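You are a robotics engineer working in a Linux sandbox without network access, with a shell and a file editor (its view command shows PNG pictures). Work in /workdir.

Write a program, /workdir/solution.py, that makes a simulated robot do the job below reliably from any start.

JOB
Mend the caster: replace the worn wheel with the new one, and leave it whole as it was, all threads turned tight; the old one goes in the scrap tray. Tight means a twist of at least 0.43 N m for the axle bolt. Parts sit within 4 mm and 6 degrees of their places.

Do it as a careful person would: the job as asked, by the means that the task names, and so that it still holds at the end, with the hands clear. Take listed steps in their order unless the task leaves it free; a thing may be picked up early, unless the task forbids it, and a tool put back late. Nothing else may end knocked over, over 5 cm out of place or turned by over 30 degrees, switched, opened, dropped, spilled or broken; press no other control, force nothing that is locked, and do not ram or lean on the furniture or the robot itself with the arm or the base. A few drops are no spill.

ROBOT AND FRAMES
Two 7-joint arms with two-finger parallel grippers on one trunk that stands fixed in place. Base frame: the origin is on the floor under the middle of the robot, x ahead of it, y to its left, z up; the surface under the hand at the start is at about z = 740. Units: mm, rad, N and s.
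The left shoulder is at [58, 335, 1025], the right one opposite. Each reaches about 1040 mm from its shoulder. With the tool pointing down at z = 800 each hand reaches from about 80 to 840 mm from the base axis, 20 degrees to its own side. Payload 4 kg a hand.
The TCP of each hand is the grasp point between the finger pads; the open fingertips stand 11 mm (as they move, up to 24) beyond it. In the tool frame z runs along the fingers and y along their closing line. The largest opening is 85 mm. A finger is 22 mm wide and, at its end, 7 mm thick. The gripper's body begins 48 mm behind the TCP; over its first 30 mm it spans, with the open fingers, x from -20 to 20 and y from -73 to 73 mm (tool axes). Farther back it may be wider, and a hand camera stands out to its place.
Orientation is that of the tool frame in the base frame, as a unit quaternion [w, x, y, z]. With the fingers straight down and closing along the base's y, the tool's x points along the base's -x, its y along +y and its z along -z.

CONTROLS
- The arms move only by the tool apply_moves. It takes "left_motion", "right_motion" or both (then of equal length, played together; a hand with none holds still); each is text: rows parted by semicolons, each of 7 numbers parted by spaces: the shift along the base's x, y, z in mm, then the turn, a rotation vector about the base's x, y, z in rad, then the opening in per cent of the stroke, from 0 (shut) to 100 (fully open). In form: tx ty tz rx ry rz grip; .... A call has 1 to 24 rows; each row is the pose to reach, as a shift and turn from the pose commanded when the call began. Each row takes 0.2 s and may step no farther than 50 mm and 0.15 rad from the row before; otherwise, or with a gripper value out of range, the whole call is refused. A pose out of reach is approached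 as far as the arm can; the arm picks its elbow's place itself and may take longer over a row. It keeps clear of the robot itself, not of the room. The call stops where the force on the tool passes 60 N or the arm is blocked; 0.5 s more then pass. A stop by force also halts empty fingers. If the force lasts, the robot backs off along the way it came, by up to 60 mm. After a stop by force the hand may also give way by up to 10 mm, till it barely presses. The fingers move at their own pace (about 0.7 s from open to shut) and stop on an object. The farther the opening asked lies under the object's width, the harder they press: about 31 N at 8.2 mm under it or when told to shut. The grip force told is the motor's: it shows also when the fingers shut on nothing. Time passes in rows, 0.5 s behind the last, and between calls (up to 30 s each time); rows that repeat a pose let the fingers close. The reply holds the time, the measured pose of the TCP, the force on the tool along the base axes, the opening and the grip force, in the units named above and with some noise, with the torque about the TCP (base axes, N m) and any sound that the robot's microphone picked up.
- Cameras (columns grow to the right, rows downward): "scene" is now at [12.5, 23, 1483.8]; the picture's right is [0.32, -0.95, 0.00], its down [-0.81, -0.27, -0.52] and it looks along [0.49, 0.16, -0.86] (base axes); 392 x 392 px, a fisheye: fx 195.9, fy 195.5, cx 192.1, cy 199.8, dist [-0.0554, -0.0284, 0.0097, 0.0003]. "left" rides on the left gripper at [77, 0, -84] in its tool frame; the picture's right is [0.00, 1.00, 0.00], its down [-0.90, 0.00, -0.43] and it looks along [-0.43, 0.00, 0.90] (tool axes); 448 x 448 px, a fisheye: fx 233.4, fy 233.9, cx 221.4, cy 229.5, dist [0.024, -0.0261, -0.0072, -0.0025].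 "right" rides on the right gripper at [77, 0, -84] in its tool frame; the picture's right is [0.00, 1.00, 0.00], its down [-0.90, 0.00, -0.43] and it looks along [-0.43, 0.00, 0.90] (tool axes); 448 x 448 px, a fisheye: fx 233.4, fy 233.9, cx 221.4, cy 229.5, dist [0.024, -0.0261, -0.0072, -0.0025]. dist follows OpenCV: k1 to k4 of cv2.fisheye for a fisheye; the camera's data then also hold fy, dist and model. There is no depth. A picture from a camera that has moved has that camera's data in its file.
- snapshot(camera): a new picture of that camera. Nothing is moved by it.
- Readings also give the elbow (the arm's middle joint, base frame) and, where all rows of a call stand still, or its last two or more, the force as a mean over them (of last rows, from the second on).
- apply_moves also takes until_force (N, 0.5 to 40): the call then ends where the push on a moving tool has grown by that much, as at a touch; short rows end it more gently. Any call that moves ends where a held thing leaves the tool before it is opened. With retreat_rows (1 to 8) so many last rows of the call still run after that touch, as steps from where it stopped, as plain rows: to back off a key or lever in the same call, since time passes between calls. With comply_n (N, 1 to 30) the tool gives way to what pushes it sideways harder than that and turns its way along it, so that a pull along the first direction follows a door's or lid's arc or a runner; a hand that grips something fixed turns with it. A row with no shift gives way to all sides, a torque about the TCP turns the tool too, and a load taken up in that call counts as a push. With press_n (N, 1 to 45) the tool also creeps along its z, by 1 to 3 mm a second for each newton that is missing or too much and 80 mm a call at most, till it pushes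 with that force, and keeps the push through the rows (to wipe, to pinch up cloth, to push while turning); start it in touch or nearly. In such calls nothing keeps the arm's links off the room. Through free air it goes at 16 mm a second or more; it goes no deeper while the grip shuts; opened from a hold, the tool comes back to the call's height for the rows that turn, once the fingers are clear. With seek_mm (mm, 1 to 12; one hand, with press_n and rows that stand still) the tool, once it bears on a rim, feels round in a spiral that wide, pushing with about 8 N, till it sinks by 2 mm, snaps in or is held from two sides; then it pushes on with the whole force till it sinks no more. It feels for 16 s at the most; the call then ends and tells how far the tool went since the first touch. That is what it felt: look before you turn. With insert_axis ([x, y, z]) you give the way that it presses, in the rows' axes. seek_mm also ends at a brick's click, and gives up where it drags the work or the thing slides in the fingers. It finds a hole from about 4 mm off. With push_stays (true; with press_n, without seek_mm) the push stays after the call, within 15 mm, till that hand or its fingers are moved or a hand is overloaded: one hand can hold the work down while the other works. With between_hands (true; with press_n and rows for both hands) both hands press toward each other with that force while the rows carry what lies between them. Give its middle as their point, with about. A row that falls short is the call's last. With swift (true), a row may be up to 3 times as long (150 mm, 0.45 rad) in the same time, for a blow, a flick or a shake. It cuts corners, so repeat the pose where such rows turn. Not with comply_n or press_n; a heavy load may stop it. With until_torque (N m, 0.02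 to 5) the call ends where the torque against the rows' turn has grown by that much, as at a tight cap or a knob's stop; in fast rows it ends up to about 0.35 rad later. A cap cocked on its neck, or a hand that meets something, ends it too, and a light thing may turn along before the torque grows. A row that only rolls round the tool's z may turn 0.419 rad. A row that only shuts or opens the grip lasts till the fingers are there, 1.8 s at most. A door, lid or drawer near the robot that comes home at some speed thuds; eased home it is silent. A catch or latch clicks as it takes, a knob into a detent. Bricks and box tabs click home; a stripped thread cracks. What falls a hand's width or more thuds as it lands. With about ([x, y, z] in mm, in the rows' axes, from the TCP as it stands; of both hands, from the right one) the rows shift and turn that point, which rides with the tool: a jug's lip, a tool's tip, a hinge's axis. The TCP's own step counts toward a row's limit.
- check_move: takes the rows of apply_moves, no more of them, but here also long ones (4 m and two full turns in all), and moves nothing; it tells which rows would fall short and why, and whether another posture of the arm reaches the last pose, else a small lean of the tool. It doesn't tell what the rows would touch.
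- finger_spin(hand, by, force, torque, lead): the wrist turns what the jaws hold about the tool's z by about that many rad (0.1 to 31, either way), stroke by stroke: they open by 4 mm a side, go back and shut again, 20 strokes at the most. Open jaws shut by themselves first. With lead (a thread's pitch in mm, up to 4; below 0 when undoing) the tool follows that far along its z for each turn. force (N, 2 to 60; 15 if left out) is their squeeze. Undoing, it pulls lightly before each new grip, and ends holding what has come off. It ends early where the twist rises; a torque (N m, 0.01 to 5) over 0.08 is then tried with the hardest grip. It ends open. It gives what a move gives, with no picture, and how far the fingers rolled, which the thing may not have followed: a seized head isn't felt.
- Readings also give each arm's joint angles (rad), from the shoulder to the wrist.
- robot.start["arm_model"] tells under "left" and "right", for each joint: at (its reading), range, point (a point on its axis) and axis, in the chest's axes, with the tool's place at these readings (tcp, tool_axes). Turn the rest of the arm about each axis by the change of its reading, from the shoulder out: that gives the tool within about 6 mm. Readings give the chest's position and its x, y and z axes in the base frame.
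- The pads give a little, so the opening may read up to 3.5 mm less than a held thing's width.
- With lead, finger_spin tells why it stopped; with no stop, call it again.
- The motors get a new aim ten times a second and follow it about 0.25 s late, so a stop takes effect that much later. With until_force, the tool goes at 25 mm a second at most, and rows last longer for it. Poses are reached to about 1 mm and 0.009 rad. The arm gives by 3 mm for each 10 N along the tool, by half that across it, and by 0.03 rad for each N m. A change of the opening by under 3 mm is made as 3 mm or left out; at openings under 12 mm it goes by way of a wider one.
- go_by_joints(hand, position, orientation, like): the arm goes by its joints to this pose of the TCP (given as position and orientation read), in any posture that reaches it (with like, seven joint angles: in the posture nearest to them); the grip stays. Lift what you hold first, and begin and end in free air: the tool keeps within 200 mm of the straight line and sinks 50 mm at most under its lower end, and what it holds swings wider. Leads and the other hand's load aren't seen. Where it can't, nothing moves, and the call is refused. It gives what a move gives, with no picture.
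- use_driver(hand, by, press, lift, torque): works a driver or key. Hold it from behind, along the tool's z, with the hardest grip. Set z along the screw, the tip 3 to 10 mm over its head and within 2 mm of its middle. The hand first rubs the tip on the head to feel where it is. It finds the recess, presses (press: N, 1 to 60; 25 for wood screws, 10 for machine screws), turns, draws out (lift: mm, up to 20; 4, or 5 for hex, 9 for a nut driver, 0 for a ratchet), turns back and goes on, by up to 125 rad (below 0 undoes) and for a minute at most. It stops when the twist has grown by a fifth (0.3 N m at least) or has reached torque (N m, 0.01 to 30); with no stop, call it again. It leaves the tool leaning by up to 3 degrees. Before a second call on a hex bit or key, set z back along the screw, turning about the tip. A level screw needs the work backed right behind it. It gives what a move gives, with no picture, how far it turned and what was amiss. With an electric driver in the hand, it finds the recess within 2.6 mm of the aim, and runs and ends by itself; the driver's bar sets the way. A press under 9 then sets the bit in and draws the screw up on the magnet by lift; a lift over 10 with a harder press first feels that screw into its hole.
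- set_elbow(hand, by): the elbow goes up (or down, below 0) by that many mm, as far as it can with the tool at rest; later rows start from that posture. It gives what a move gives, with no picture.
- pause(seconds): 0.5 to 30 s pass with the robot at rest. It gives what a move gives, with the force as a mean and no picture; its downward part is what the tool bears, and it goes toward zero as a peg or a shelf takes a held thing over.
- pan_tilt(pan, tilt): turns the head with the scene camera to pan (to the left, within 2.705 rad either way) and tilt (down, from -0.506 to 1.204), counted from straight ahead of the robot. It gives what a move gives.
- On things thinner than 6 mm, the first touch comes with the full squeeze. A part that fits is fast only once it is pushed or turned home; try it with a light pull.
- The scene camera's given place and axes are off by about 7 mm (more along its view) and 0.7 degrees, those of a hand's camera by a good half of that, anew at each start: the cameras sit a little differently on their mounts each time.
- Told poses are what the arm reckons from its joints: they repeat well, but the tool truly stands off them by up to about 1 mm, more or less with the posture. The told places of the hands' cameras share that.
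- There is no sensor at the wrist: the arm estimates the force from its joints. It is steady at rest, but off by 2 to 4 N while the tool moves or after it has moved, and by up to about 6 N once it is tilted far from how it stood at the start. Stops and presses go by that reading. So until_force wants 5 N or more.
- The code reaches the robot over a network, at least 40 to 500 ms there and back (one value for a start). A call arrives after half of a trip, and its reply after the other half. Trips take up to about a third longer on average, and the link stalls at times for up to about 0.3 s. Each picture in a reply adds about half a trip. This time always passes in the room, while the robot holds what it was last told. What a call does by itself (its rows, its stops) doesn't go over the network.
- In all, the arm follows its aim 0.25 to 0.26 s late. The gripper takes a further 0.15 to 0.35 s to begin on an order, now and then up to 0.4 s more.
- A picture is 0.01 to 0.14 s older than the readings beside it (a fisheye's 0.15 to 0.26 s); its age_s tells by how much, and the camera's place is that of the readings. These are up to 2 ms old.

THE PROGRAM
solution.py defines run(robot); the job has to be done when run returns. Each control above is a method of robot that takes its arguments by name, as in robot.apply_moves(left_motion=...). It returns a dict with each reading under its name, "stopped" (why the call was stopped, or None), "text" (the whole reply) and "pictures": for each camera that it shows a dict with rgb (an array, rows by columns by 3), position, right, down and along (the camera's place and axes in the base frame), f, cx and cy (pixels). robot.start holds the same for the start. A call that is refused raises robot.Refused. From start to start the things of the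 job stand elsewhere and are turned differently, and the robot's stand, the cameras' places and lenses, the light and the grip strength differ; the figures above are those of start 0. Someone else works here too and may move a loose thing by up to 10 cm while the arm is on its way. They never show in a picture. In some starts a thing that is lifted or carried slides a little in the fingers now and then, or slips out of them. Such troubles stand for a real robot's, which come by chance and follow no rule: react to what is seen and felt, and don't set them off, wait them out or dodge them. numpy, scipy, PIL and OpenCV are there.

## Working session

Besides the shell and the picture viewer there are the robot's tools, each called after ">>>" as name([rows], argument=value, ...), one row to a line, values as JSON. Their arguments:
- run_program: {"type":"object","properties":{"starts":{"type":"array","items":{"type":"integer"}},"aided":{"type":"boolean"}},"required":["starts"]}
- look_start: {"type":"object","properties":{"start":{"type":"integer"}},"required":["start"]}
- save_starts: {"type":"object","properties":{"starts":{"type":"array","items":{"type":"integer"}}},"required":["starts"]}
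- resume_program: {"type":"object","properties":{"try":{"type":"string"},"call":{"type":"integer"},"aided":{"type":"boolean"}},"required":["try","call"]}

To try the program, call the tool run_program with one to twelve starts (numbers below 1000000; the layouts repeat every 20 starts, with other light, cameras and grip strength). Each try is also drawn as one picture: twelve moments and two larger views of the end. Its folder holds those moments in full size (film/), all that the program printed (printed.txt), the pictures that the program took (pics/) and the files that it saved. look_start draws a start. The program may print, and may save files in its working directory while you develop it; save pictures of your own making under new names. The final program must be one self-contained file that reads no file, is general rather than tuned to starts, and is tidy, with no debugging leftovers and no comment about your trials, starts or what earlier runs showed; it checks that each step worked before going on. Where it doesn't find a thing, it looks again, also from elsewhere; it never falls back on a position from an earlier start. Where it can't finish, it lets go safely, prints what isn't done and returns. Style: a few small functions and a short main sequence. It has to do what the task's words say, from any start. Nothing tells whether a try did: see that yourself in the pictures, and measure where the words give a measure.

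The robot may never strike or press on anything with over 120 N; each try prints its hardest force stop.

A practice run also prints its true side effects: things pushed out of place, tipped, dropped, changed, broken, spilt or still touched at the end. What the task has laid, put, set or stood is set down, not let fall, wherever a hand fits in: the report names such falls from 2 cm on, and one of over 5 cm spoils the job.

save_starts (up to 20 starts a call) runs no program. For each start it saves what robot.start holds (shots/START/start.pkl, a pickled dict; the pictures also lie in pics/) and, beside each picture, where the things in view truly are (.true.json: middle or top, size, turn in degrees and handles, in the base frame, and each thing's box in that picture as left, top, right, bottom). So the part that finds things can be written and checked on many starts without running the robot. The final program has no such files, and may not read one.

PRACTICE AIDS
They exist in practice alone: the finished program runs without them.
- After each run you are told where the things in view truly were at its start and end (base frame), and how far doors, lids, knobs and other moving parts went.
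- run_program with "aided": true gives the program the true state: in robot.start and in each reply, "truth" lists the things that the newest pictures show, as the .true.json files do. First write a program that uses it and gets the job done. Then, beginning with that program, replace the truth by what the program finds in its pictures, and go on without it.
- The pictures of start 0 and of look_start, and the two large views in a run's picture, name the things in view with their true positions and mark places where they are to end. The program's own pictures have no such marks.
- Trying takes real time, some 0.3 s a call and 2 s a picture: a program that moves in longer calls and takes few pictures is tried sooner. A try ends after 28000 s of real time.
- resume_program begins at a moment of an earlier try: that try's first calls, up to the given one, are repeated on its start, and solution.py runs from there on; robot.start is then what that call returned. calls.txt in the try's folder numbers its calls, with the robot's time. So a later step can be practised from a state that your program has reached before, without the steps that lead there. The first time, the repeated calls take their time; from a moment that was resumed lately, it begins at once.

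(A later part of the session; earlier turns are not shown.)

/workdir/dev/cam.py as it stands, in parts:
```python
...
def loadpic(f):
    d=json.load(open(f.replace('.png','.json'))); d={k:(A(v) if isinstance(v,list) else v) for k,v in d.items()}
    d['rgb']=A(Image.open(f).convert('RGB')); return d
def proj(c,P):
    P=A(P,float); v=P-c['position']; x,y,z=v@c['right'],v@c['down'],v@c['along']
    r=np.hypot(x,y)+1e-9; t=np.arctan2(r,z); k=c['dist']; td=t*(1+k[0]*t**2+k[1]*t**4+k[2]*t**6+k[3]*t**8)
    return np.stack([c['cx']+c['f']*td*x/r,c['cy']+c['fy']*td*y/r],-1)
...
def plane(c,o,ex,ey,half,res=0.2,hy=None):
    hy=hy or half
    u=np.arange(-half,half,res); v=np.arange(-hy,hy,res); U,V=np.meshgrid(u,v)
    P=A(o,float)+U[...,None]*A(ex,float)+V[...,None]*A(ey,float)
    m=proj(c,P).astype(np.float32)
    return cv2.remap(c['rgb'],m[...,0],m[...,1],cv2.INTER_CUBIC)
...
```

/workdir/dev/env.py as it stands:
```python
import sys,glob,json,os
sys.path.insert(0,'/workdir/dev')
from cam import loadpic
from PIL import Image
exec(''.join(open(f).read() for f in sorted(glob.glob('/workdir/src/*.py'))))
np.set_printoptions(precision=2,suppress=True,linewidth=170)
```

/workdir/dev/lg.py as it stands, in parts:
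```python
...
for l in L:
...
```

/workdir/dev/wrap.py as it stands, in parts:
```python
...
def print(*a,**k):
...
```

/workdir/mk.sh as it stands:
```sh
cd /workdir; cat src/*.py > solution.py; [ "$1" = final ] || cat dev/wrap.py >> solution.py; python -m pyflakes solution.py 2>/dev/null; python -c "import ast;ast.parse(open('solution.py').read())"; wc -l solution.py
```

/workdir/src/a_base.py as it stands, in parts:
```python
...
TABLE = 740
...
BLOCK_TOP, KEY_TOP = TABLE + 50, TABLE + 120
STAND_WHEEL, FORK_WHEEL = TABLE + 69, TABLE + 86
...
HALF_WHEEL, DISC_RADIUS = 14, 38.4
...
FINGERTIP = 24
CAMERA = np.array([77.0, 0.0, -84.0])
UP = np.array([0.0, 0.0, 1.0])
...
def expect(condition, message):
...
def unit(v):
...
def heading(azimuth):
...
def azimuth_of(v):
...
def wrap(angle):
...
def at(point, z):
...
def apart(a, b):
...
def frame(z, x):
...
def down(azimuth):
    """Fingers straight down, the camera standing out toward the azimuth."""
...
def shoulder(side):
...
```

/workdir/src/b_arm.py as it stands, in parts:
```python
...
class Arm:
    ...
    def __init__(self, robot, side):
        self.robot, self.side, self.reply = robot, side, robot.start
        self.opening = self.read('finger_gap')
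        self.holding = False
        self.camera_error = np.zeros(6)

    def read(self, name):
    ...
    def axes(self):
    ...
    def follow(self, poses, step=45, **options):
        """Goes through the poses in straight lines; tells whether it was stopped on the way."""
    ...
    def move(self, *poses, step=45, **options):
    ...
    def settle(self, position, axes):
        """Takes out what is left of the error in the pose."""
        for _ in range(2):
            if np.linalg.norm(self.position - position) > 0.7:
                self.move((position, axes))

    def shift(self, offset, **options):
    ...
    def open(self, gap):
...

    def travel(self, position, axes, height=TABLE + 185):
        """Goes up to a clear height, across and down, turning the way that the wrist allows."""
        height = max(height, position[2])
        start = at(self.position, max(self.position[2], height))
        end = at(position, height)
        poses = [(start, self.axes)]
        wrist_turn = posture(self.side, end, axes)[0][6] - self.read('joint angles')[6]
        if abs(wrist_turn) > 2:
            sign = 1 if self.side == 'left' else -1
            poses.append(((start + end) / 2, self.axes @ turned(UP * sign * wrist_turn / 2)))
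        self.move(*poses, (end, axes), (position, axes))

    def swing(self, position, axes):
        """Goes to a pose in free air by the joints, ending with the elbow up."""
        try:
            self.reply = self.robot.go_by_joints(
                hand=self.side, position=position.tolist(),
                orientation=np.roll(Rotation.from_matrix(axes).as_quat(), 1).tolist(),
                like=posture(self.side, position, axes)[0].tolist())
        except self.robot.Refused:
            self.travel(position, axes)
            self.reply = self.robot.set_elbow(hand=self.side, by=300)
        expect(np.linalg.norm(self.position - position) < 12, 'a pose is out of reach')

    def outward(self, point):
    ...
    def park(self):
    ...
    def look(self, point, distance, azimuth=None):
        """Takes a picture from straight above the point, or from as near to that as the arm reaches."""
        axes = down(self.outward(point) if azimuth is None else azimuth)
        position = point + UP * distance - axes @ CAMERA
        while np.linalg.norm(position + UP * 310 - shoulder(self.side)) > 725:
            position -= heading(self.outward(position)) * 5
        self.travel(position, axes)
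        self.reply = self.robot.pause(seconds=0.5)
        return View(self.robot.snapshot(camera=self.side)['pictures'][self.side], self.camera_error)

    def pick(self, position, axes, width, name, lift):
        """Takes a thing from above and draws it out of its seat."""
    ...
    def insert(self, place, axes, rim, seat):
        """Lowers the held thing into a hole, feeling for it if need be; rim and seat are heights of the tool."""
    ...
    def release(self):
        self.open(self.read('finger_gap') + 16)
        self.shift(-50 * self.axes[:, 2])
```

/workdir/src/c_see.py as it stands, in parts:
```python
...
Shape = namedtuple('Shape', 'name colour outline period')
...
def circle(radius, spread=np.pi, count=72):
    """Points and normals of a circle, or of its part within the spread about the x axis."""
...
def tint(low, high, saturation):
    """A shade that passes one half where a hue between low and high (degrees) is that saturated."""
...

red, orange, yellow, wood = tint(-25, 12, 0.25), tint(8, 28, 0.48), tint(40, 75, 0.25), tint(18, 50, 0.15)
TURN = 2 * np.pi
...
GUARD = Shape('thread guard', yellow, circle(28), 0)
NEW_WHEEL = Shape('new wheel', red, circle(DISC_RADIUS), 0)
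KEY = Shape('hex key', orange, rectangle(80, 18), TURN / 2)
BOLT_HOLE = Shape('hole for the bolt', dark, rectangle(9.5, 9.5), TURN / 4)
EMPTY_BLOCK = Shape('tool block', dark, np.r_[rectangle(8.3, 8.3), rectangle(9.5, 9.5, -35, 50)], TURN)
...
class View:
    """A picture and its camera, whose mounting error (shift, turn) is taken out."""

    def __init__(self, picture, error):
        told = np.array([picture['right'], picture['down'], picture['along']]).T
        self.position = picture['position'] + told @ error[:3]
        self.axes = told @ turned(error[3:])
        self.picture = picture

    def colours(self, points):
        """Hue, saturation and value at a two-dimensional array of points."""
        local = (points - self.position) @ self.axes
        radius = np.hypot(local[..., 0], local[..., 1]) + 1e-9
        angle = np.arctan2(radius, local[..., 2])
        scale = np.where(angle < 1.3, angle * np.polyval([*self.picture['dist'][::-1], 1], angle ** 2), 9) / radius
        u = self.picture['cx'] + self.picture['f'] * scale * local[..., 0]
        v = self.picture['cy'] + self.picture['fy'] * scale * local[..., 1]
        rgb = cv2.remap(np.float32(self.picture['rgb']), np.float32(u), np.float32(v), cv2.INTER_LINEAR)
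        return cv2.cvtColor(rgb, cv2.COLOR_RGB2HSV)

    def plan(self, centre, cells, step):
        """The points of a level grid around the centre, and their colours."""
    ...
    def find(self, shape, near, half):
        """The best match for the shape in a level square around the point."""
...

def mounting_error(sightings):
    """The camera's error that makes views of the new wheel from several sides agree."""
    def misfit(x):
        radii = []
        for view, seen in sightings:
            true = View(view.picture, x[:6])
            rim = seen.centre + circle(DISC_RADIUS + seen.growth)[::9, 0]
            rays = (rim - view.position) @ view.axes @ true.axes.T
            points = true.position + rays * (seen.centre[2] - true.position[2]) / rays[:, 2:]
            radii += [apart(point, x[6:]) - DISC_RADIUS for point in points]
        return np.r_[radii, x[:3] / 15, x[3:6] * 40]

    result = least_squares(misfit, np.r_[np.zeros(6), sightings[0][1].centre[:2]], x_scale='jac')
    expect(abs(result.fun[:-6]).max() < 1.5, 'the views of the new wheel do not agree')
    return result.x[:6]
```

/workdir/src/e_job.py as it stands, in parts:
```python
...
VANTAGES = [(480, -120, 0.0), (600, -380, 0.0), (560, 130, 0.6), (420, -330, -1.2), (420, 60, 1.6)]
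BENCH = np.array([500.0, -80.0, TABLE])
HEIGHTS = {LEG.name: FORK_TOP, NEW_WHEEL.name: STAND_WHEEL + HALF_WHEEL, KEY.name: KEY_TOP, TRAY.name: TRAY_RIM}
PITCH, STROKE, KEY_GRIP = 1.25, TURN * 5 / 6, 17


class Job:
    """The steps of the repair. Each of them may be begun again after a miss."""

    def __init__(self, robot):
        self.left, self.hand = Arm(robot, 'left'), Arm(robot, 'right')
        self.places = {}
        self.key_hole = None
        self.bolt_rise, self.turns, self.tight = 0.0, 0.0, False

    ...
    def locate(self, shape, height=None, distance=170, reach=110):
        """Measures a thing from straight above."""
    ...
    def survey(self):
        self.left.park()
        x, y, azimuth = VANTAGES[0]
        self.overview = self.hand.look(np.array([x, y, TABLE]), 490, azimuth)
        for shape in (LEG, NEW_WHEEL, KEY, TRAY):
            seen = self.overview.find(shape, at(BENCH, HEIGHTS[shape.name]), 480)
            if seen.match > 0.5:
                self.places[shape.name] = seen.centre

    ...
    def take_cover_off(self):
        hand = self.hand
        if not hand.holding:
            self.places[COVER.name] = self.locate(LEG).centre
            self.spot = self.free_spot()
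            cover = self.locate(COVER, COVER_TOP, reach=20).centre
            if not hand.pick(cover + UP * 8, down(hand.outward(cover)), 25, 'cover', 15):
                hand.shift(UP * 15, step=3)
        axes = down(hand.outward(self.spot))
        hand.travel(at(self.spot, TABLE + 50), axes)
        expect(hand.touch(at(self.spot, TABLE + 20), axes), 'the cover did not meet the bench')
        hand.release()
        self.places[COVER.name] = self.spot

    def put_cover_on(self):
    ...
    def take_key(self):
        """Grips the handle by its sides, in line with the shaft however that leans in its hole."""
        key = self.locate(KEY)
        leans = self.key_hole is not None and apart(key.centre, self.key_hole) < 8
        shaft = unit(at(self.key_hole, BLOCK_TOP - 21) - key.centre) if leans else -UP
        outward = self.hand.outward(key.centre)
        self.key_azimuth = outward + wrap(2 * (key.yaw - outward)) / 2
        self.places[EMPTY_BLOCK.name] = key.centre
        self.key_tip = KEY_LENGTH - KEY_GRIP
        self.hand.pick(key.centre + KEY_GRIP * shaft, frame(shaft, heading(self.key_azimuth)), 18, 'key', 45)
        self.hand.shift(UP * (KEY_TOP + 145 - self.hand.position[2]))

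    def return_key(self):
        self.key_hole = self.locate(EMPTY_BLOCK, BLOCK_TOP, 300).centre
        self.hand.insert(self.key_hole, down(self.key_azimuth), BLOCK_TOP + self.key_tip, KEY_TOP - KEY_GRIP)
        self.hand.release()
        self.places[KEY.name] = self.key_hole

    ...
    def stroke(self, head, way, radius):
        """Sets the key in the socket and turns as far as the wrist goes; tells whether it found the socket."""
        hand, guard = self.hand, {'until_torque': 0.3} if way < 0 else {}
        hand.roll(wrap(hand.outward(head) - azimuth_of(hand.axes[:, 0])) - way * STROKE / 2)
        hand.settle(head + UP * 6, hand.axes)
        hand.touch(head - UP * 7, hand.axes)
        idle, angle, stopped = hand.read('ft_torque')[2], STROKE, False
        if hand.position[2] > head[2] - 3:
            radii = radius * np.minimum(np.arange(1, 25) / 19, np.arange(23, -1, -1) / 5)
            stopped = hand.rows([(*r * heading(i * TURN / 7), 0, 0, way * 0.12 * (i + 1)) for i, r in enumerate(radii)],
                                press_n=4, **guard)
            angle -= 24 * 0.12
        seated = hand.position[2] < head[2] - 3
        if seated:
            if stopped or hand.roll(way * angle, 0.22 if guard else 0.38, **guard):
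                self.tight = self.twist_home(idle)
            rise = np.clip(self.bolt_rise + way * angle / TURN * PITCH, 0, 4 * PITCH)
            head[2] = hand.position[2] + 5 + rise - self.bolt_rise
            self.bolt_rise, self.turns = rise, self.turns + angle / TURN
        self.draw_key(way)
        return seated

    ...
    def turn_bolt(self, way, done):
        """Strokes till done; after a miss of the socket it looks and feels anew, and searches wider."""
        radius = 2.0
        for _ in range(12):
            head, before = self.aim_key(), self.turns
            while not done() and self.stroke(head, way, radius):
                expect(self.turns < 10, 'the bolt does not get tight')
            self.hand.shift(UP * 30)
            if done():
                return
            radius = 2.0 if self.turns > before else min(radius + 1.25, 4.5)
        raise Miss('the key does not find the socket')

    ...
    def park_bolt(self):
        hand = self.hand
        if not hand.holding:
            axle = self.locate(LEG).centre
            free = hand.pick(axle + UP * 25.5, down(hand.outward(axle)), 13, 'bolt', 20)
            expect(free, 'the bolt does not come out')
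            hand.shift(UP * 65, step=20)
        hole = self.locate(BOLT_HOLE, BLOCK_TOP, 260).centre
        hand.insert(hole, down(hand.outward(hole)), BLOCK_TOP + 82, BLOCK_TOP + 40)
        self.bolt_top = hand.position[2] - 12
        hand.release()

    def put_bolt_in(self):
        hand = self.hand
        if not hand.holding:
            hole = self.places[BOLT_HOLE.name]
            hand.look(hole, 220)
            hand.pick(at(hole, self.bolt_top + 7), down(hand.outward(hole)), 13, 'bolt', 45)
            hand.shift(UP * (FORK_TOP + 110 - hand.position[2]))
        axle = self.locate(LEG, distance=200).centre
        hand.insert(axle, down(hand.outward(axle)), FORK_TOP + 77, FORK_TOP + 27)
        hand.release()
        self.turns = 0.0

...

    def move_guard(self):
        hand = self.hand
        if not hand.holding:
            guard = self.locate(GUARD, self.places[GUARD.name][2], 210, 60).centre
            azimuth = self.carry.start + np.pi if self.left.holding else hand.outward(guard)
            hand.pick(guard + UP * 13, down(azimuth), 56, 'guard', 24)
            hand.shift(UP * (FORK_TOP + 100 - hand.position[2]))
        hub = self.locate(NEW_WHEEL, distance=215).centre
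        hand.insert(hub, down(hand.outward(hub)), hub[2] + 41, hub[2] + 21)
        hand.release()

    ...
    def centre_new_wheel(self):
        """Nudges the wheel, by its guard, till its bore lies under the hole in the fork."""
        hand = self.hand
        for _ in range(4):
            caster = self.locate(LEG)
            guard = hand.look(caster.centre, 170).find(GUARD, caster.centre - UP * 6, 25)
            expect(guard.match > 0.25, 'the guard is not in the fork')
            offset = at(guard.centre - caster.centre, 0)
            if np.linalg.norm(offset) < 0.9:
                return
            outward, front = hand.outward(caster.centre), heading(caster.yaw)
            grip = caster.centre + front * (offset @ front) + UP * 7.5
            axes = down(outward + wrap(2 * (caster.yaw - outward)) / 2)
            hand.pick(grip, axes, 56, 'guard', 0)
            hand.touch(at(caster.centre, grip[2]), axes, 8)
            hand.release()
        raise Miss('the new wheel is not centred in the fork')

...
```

```bash
cd /workdir && cat > dev/slip.py <<'E'
import sys,re
# slide of held things: truth vs tool at snapshots
for run in sys.argv[1:]:
    out=[]; pos=None; step=''
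    for l in open(f'/workdir/runs/{run}/log.txt'):
        if l.startswith('=='): step=l.split()[1]
        m=re.match(r'  #\d+ (\d+) r .*?\[(\S+) (\S+) (\S+)\] F.*gap(\S+)',l)
        if m: t=int(m.group(1)); pos=[float(m.group(i)) for i in(2,3,4)]; gap=float(m.group(5))
        if ' snap ' in l:
            for n,x,y,z,tl in re.findall(r'(hex key|axle bolt|ead guard|olt cover) \[(\S+) (\S+) (\S+)\] y\S+ t(\d+)',l):
                if abs(float(x)-pos[0])<25 and abs(float(y)-pos[1])<25 and pos[2]-float(z)<75:
                    nom={'hex key':39,'axle bolt':47.5,'ead guard':27,'olt cover':17}[n]
                    out.append('%d %s(%.0f %.0f %.0f t%s)'%(t,n.split()[1][:3],float(x)-pos[0],float(y)-pos[1],pos[2]-float(z)-nom,tl))
    print(run,' '.join(out))
E
python dev/slip.py 034_start{0,1,4,11,18,20}; python dev/lg.py 034_start0 undo_bolt | cut -c1-75 | head -40; n=$(grep -A3 -m1 '== centre' runs/034_start0/log.txt | grep -o '#[0-9]* snap' | tr -dc 0-9); ls runs/034_start0/pics | awk -v n=$n '$0+0>=n && $0+0<n+8' | grep png
```

```text
034_start0 94 key(-1 -1 1 t0) 133 key(-1 -0 4 t1) 240 key(-1 -1 8 t1) 294 key(0 -0 12 t2) 315 key(0 1 16 t3) 324 key(-1 0 16 t2) 362 key(-2 -3 -1 t1) 409 key(-2 1 3 t1) 445 bol(-2 1 0 t0) 509 gua(-2 0 1 t1) 662 bol(-1 -1 -4 t0) 692 key(-1 -1 11 t1) 747 key(-1 0 18 t2) 756 key(0 1 18 t2) 786 key(-1 0 -1 t1) 849 key(0 1 2 t1) 877 cov(-1 -2 0 t0)
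034_start1 85 key(0 -0 0 t1) 107 key(0 -1 0 t0)
034_start4 89 key(-1 1 1 t1)
034_start11 80 key(0 -0 6 t0) 233 key(-0 0 5 t0) 271 bol(-2 0 -0 t0) 338 gua(0 0 2 t0) 475 bol(-0 -1 -5 t0) 504 key(0 0 0 t0) 628 key(-0 0 0 t0) 652 cov(-1 -0 -2 t1)
034_start18 92 key(-1 -0 0 t0) 235 key(0 -0 0 t1) 273 bol(-0 -0 1 t0)
034_start20 82 key(-1 -2 -0 t1) 209 key(-2 -0 0 t0) 249 bol(-0 0 1 t1) 318 gua(-0 0 3 t1) 436 bol(1 -0 -5 t0) 470 key(-2 -2 0 t0) 586 key(-1 -0 6 t1) 626 cov(0 -1 0 t0)
== undo_bolt 74
see hex key [517.7 -360.0 860.0] y114 g-0.3 m0.82 s0.89
#53 85 r [517.8 -360.2 843.4] F[-1 1 -0] tz0.00 gap35.5 q7 -0.41 {uf: 8}
#55 89 r [518.2 -360.0 887.9] F[0 -2 -1] tz-0.07 gap17.6 q7 -0.48 {uf: 10}
see caster [437.2 81.1 854.0] y180 g0.5 m0.93 s0.94
#61 100 r [455.0 81.2 948.9] F[1 -0 1] tz-0.10 gap17.6 q7 0.28 {uf: 5} row 
#66 106 r [437.8 80.5 957.1] F[-1 0 0] tz-0.06 gap17.6 q7 -2.03 {uf: 5} row
#67 112 r [436.9 81.6 952.5] F[-2 1 4] tz-0.09 gap17.6 q7 0.54 {press_n: 4}
#70 116 r [437.6 80.7 962.7] F[-2 -1 -2] tz-0.01 gap17.6 q7 2.04 {uf: 7}
#73 123 r [437.6 81.1 961.8] F[-0 0 0] tz-0.07 gap17.6 q7 -2.04 {uf: 5} row
#74 128 r [436.5 80.1 960.3] F[-4 -3 3] tz-0.02 gap17.6 q7 0.53 {press_n: 4
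#76 131 r [438.3 80.7 971.8] F[-2 -0 -3] tz-0.04 gap17.6 q7 0.47 {uf: 7}
see caster [437.1 81.0 854.0] y180 g0.5 m0.94 s0.91
#82 138 r [454.7 80.6 952.9] F[-2 -0 0] tz0.10 gap17.6 q7 0.31 {uf: 5} row 
#87 145 r [437.1 81.3 961.6] F[-1 -0 0] tz-0.03 gap17.6 q7 -2.05 {uf: 5} ro
#88 150 r [436.4 81.1 957.1] F[-3 -1 3] tz-0.05 gap17.6 q7 0.51 {press_n: 4
#91 155 r [437.0 80.8 966.4] F[-1 1 -2] tz0.00 gap17.6 q7 2.02 {uf: 7}
#94 162 r [437.2 81.6 962.4] F[-2 2 1] tz0.04 gap17.6 q7 -2.05 {uf: 5} row 
#95 168 r [436.4 81.4 959.1] F[-3 2 1] tz-0.02 gap17.6 q7 0.50 {press_n: 4}
#98 172 r [437.1 81.4 971.6] F[-1 1 1] tz-0.01 gap17.6 q7 2.02 {uf: 7}
#102 180 r [437.0 80.8 962.8] F[-2 -1 1] tz0.02 gap17.6 q7 -2.09 {uf: 5} ro
#103 185 r [436.2 80.9 958.6] F[-3 -1 4] tz-0.07 gap17.6 q7 0.46 {press_n: 
#106 190 r [436.8 80.7 970.1] F[-3 -1 -1] tz-0.11 gap17.6 q7 1.98 {uf: 7}
#109 197 r [436.3 80.7 959.0] F[-0 1 2] tz-0.01 gap17.6 q7 -2.04 {uf: 5}
#112 204 r [436.7 80.6 969.2] F[-2 1 1] tz-0.07 gap17.6 q7 2.03 {uf: 7}
#116 212 r [437.6 80.8 964.5] F[-1 2 1] tz-0.03 gap17.6 q7 -2.05 {uf: 5} ro
#117 217 r [436.6 80.9 960.1] F[-5 3 4] tz0.15 gap17.6 q7 0.51 {press_n: 4}
#120 221 r [437.0 80.5 969.6] F[-2 -2 -1] tz0.02 gap17.6 q7 2.02 {uf: 7}
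#123 230 r [437.6 80.6 969.0] F[-0 0 0] tz0.01 gap17.6 q7 -2.09 {uf: 5} row
#124 235 r [435.8 80.1 964.7] F[-3 0 3] tz-0.06 gap17.6 q7 0.46 {press_n: 4
#126 237 r [436.7 80.2 975.0] F[-1 -1 -2] tz0.02 gap17.6 q7 0.41 {uf: 7}
see caster [437.3 81.1 854.0] y180 g0.5 m0.95 s0.88
#132 245 r [455.3 81.0 960.7] F[-2 0 -1] tz-0.08 gap17.6 q7 0.24 {uf: 5} ro
#137 252 r [437.4 81.2 969.4] F[-1 -0 1] tz0.02 gap17.6 q7 -2.03 {uf: 5} ro
#138 257 r [436.2 80.8 965.2] F[-4 -1 -2] tz0.02 gap17.6 q7 0.52 {press_n: 
#141 261 r [437.0 81.4 979.7] F[-1 -1 2] tz-0.11 gap17.6 q7 2.05 {uf: 7}
#144 269 r [437.9 80.4 969.8] F[-3 -1 2] tz0.12 gap17.6 q7 -2.05 {uf: 5} ro
#145 274 r [436.9 80.4 965.0] F[-3 0 1] tz0.05 gap17.6 q7 0.51 {press_n: 4}
#148 278 r [437.7 81.3 975.7] F[-0 1 -2] tz-0.03 gap17.6 q7 2.04 {uf: 7}
#150 285 r [437.9 80.7 973.2] F[-1 1 0] tz-0.03 gap17.6 q7 -2.09 {uf: 5} ro
```

```bash
cd /workdir && cat > dev/pic.py <<'E'
import sys,re,glob
sys.path.insert(0,'/workdir/dev')
from cam import *
# pic.py half res  run:step:k[:z] ... -> /tmp/m.png ; k-th snapshot of the step, rectified below the camera (half=0: raw)
half,res=float(sys.argv[1]),float(sys.argv[2]); ims=[]
for a in sys.argv[3:]:
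    run,step,k,*z=a.split(':'); t=open(f'/workdir/runs/{run}/log.txt').read()
    n=int(k) if step=='#' else int(re.findall(r'#(\d+) snap',t[t.index('== '+step):])[int(k)])
    c=loadpic(f'/workdir/runs/{run}/pics/{n:03d}_right.png')
    ims.append(plane(c,[*c['position'][:2],float(z[0]) if z else 854],[0,-1,0],[-1,0,0],half,res) if half else c['rgb'])
w=min(len(ims),4)
while len(ims)%w: ims.append(0*ims[0])
Image.fromarray(np.vstack([np.hstack(ims[i:i+w]) for i in range(0,len(ims),w)])).save('/tmp/m.png')
E
python dev/pic.py 55 0.36 034_start0:centre:1 034_start11:centre:1 034_start20:centre:1 032_start2:centre:1 034_start0:put_bolt_in:0:820 034_start11:put_bolt_in:0:820 034_start20:tighten:1 034_start11:park_bolt:0
```

```text
Traceback (most recent call last):
  File "/workdir/dev/pic.py", line 9, in <module>
    c=loadpic(f'/workdir/runs/{run}/pics/{n:03d}_right.png')
  File "/workdir/dev/cam.py", line 5, in loadpic
    d=json.load(open(f.replace('.png','.json'))); d={k:(A(v) if isinstance(v,list) else v) for k,v in d.items()}
                ~~~~^^^^^^^^^^^^^^^^^^^^^^^^^^^
FileNotFoundError: [Errno 2] No such file or directory: '/workdir/runs/034_start0/pics/328_right.json'
```

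View /tmp/m.png

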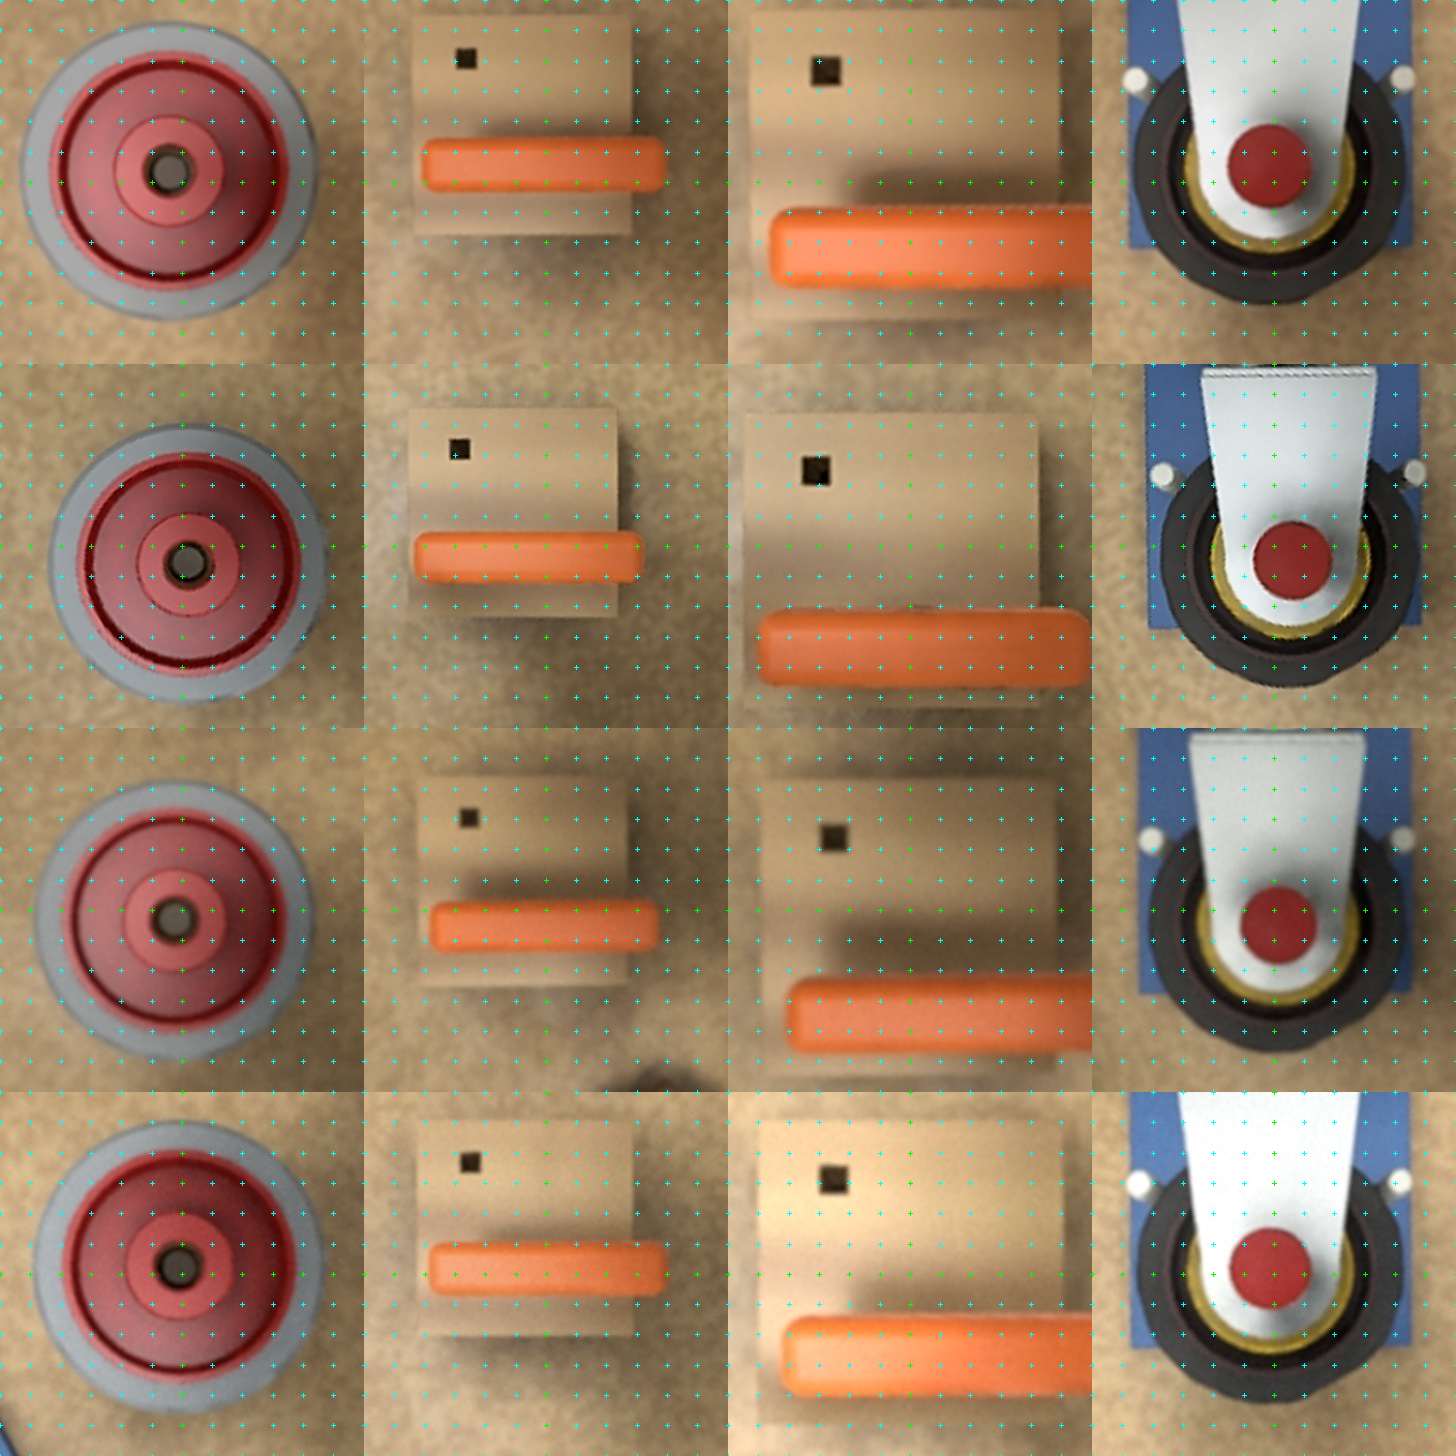

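```bash
cd /workdir && ls runs/034_start0/pics/*right.png | xargs -n1 basename | cut -c1-3 | tr '\n' ' '; echo; grep -o '#[0-9]* snap' runs/034_start0/log.txt | tr -dc '0-9\n' | tr '\n' ' '
```

```text
000 007 011 015 018 022 025 029 033 036 040 044 062 074 100 160 190 205 211 222 233 259 268 271 274 277 287 296 299 303 314 323 341 344 371 374 379 382 386 389 393 396 407 411 414 424 431 441 471 478 485 494 534 543 551 560 
5 8 11 14 17 20 23 26 29 32 35 50 59 80 130 157 170 176 186 196 220 228 231 234 237 246 255 258 261 271 280 296 299 325 328 332 335 339 342 346 349 360 363 366 376 383 392 421 427 434 443 481 490 498 506 
```

```bash
cd /workdir && python - <<'E'
s=open('dev/pic.py').read()
s=s.replace("    c=loadpic(f'/workdir/runs/{run}/pics/{n:03d}_right.png')","    c=loadpic(sorted(glob.glob(f'/workdir/runs/{run}/pics/*_right.png'))[1+re.findall(r'#(\\d+) snap',t).index(str(n))])")
open('dev/pic.py','w').write(s)
E
rm /tmp/m.png; python dev/pic.py 55 0.4 034_start0:centre:1 034_start11:centre:1 034_start20:centre:1 032_start2:centre:1 034_start0:put_bolt_in:0:820 034_start11:put_bolt_in:0:820 034_start20:tighten:1 034_start11:park_bolt:0; head -12 runs/034_start0/calls.txt | tr '\n' ';'
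```

```text
1 9.1 s go_by_joints;2 14.5 s apply_moves;3 15.3 s apply_moves;4 16.3 s pause;5 16.4 s snapshot;6 19.8 s apply_moves;7 20.8 s pause;8 20.9 s snapshot;9 24.1 s apply_moves;10 25.2 s pause;11 25.2 s snapshot;12 26.8 s apply_moves;
```

View /tmp/m.png

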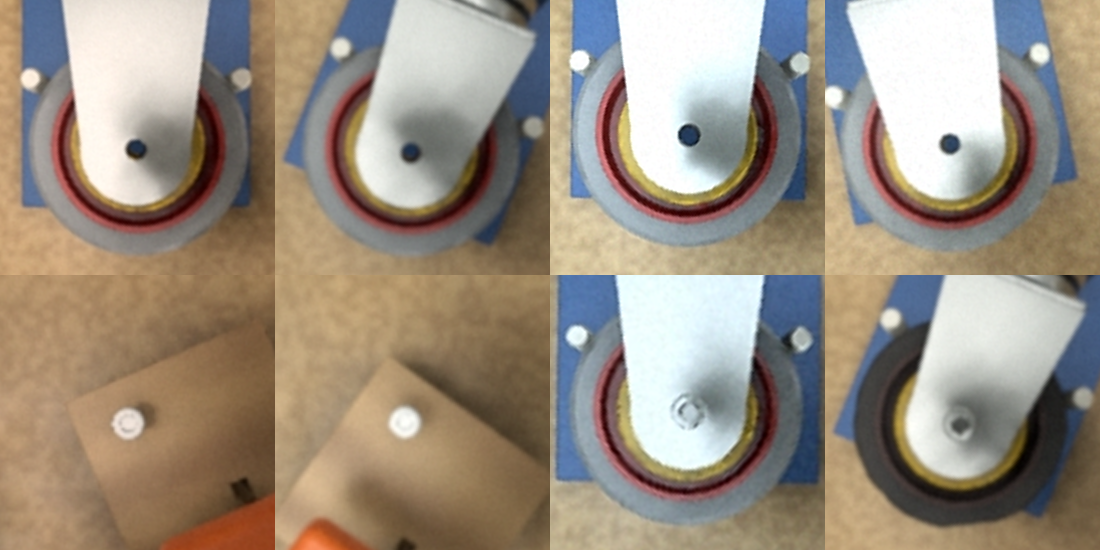

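```bash
cd /workdir && cat > /tmp/v.py <<'E'
exec(open('dev/env.py').read())
import re
def snaps(run,step):
    t=open(f'runs/{run}/log.txt').read(); al=re.findall(r'#(\d+) snap',t); fs=sorted(glob.glob(f'runs/{run}/pics/*_right.png'))[1:]
    return [fs[al.index(n)] for n in re.findall(r'#(\d+) snap',t[t.index('== '+step):])]
for run in ('034_start0','034_start11','034_start20','032_start2'):
    v=View(loadpic(snaps(run,'survey')[0]),np.zeros(6)); _,h=v.plan(BENCH,60,4); print(run,'table',np.median(h[wood(h)>.5],0),end=' ')
    for step,k,z in (('move_guard',0,848),('fit_new',1,831),('centre',1,848)):
        v=View(loadpic(snaps(run,step)[k]),np.zeros(6)); s=v.find(GUARD,at(v.position,z),15)
        P=(s.centre+circle(25.5)[:,0])[None]; h=v.colours(P)[0]; h=h[h[:,1]>0.2]; print('|',np.percentile(h[:,0],[10,50,90]).round(),np.median(h[:,1:],0),end=' ')
    print()
T=[]
for s in range(20):
    v=View(loadpic(f'shots/{s}/pics/000_right.png'),np.zeros(6)); _,h=v.plan(BENCH,60,4); T.append(np.median(h[wood(h)>.5],0))
print(np.array(T).T)
E
python /tmp/v.py
```

```text
034_start0 table [ 31.88   0.43 186.58] | [41. 42. 42.] [  0.61 216.43] | [41. 42. 43.] [  0.61 234.09] | [37. 39. 41.] [  0.52 150.52] 
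034_start11 table [ 35.41   0.38 173.13] | [44. 45. 46.] [  0.62 168.96] | [44. 45. 46.] [  0.58 210.59] | [43. 44. 45.] [  0.5  152.62] 
034_start20 table [ 41.21   0.29 171.29] | [49. 51. 52.] [  0.53 227.55] | [49. 53. 57.] [  0.46 244.11] | [49. 50. 52.] [  0.44 154.88] 
032_start2 table [ 38.42   0.35 179.59] | [47. 48. 53.] [  0.52 243.48] | [47. 48. 51.] [  0.55 230.5 ] | [45. 46. 47.] [  0.57 160.13] 
[[ 32.08  38.11  38.37  36.19  34.09  41.43  36.87  37.    33.45  36.32  36.86  35.6   35.22  36.75  41.01  38.78  37.87  39.28  36.    37.71]
 [  0.44   0.34   0.35   0.37   0.41   0.29   0.35   0.36   0.37   0.36   0.39   0.38   0.41   0.36   0.33   0.36   0.35   0.37   0.34   0.38]
 [178.77 204.93 198.02 178.35 174.63 203.61 168.42 177.41 169.03 190.41 198.53 176.4  181.06 247.37 200.41 189.19 183.31 176.62 240.7  157.09]]
```

```bash
cd /workdir && python - <<'E'
s=open('src/b_arm.py').read()
s=s.replace("        self.camera_error = np.zeros(6)\n","        self.camera_error, self.camera_gain = np.zeros(6), np.ones(3)\n")
a=s.index("    def travel(self"); b=s.index("    def swing(self")
s=s[:a]+'''    def within_reach(self, position):
        """The position, drawn in toward the shoulder till the hand can point down there."""
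        while np.linalg.norm(position + UP * 310 - shoulder(self.side)) > 722:
            position = position - heading(self.outward(position)) * 2
        return position

    def travel(self, position, axes):
        """Goes up to a clear height, across and down, turning the way that the wrist allows."""
        height = max(TABLE + 185, position[2])
        start = self.within_reach(at(self.position, max(self.position[2], height)))
        end = self.within_reach(at(position, height))
        middle = (start + end) / 2
        twists = [wrap(azimuth_of(a[:, 0]) - self.outward(p)) for p, a in ((start, self.axes), (end, axes))]
        halfway = [(middle, down(self.outward(middle) + np.mean(twists)))] if max(np.abs(twists)) > 1 else []
        self.move((start, self.axes), *halfway, (end, axes), (position, axes))

'''+s[b:]
a=s.index("        position = point + UP * distance - axes"); b=s.index("        self.reply = self.robot.pause")
s=s[:a]+"        self.travel(self.within_reach(point + UP * distance - axes @ CAMERA), axes)\n"+s[b:]
s=s.replace("        return View(self.robot.snapshot(camera=self.side)['pictures'][self.side], self.camera_error)",
"        picture = self.robot.snapshot(camera=self.side)['pictures'][self.side]\n        return View(picture, self.camera_error, self.camera_gain)")
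s=s.replace('''        self.shift(-50 * self.axes[:, 2])
''','''        self.shift(-40 * self.axes[:, 2])

    def back_off(self):
        """Gets clear of the work after a miss. Only what is rightly held stays in the fingers."""
        upright = self.axes[2, 2] < -0.9
        if not self.holding:
            self.open(max(self.opening, self.read('finger_gap') + 16 * (self.opening == 0)))
        if self.position[2] < TABLE + 240 and (upright or not self.holding):
            self.follow([(self.position - 40 * self.axes[:, 2], self.axes)], step=20)
        if not upright and not self.holding:
            self.follow([(at(self.position, TABLE + 240), self.axes)])
            self.park()
''')
s=s.replace("            if np.linalg.norm(self.position - position) > 0.7:","            if np.linalg.norm(self.position - position) > 0.8:")
open('src/b_arm.py','w').write(s)

s=open('src/c_see.py').read()
s=s.replace('''whose mounting error (shift, turn) is taken out."""

    def __init__(self, picture, error):''','''whose mounting error (shift, turn) and colour cast are taken out."""

    def __init__(self, picture, error, gain=1.0):''')
s=s.replace("        self.picture = picture\n","        self.picture, self.rgb = picture, np.float32(picture['rgb'] * gain)\n")
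s=s.replace("cv2.remap(np.float32(self.picture['rgb']),","cv2.remap(self.rgb,")
s=s.replace("tint(40, 75, 0.25)","tint(41, 75, 0.3)")
s=s.replace("BOLT_HOLE = Shape","BOLT = Shape('axle bolt', steel, circle(6.5), 0)\nBOLT_HOLE = Shape")
s=s.replace('''def mounting_error(''','''def colour_gain(view):
    """Factors for red, green and blue that give the bench its usual colour."""
    hsv = view.plan(BENCH, 60, 4)[1]
    usual = np.median(hsv[wood(hsv) > 0.5], axis=0).reshape(1, 1, 3)
    return np.array([185, 158, 117]) / cv2.cvtColor(usual, cv2.COLOR_HSV2RGB).ravel()


def mounting_error(''')
open('src/c_see.py','w').write(s)

s=open('src/a_base.py').read()
s=s.replace("CAMERA = np","BENCH = np.array([500.0, -80.0, TABLE])\nCAMERA = np")
open('src/a_base.py','w').write(s)

s=open('src/e_job.py').read()
s=s.replace("BENCH = np.array([500.0, -80.0, TABLE])\n","")
s=s.replace('''        self.overview = self.hand.look(np.array([x, y, TABLE]), 490, azimuth)
''','''        view = self.hand.look(np.array([x, y, TABLE]), 490, azimuth)
        self.hand.camera_gain = colour_gain(view)
        self.overview = View(view.picture, self.hand.camera_error, self.hand.camera_gain)
''')
s=s.replace('''        leans = self.key_hole is not None and apart(key.centre, self.key_hole) < 8
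        shaft = unit(at(self.key_hole, BLOCK_TOP - 21) - key.centre) if leans else -UP
''','''        shaft = lean(key.centre, self.places.get(EMPTY_BLOCK.name, key.centre))
''')
s=s.replace("        self.key_hole = None\n","")
s=s.replace('''        self.key_hole = self.locate(EMPTY_BLOCK, BLOCK_TOP, 300).centre
        self.hand.insert(self.key_hole,''','''        hole = self.locate(EMPTY_BLOCK, BLOCK_TOP, 300).centre
        self.hand.insert(hole,''')
s=s.replace("self.places[KEY.name] = self.key_hole","self.places[KEY.name] = hole")
s=s.replace('''class Job:''','''def lean(top, hole):
    """The direction of a shaft that stands in a hole of the block, unless that has been moved."""
    return unit(at(hole, BLOCK_TOP - 21) - top) if apart(top, hole) < 8 else -UP


class Job:''')
s=s.replace("hand.read('ft_torque')[2], STROKE, False","hand.read('ft_torque')[2], STROKE + BACKLASH, False")
s=s.replace("PITCH, STROKE, KEY_GRIP = 1.25, TURN * 5 / 6, 17","PITCH, STROKE, BACKLASH, KEY_GRIP = 1.25, TURN * 5 / 6, 0.07, 17")
s=s.replace("0.22 if guard else 0.38","0.225 if guard else 0.38")
s=s.replace('''        self.bolt_top = hand.position[2] - 12
        hand.release()
''','''        hand.release()
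        self.places[BOLT.name] = hole
''')
s=s.replace('''            hole = self.places[BOLT_HOLE.name]
            hand.look(hole, 220)
            hand.pick(at(hole, self.bolt_top + 7), down(hand.outward(hole)), 13, 'bolt', 45)
''','''            head = self.locate(BOLT, BLOCK_TOP + 28, 200).centre
            shaft = lean(head, self.places[BOLT_HOLE.name])
            hand.pick(head - 7 * shaft, frame(shaft, heading(hand.outward(head))), 13, 'bolt', 45)
''')
s=s.replace('''            guard = hand.look(caster.centre, 170).find(GUARD, caster.centre - UP * 6, 25)
            expect(guard.match > 0.25, 'the guard is not in the fork')
            offset = at(guard.centre - caster.centre, 0)
            if np.linalg.norm(offset) < 0.9:''','''            wheel = hand.look(caster.centre, 170).find(NEW_WHEEL, at(caster.centre, FORK_WHEEL + HALF_WHEEL), 25)
            expect(wheel.match > 0.4, 'the new wheel is not in the fork')
            offset = at(wheel.centre - caster.centre, 0)
            if np.linalg.norm(offset) < 1.0:''')
s=s.replace('''                self.hand.shift(UP * 30)

    def clear_away''','''                self.hand.back_off()
                self.left.back_off()

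    def clear_away''')
open('src/e_job.py','w').write(s)
E
sh mk.sh
```

```text
879 solution.py
```

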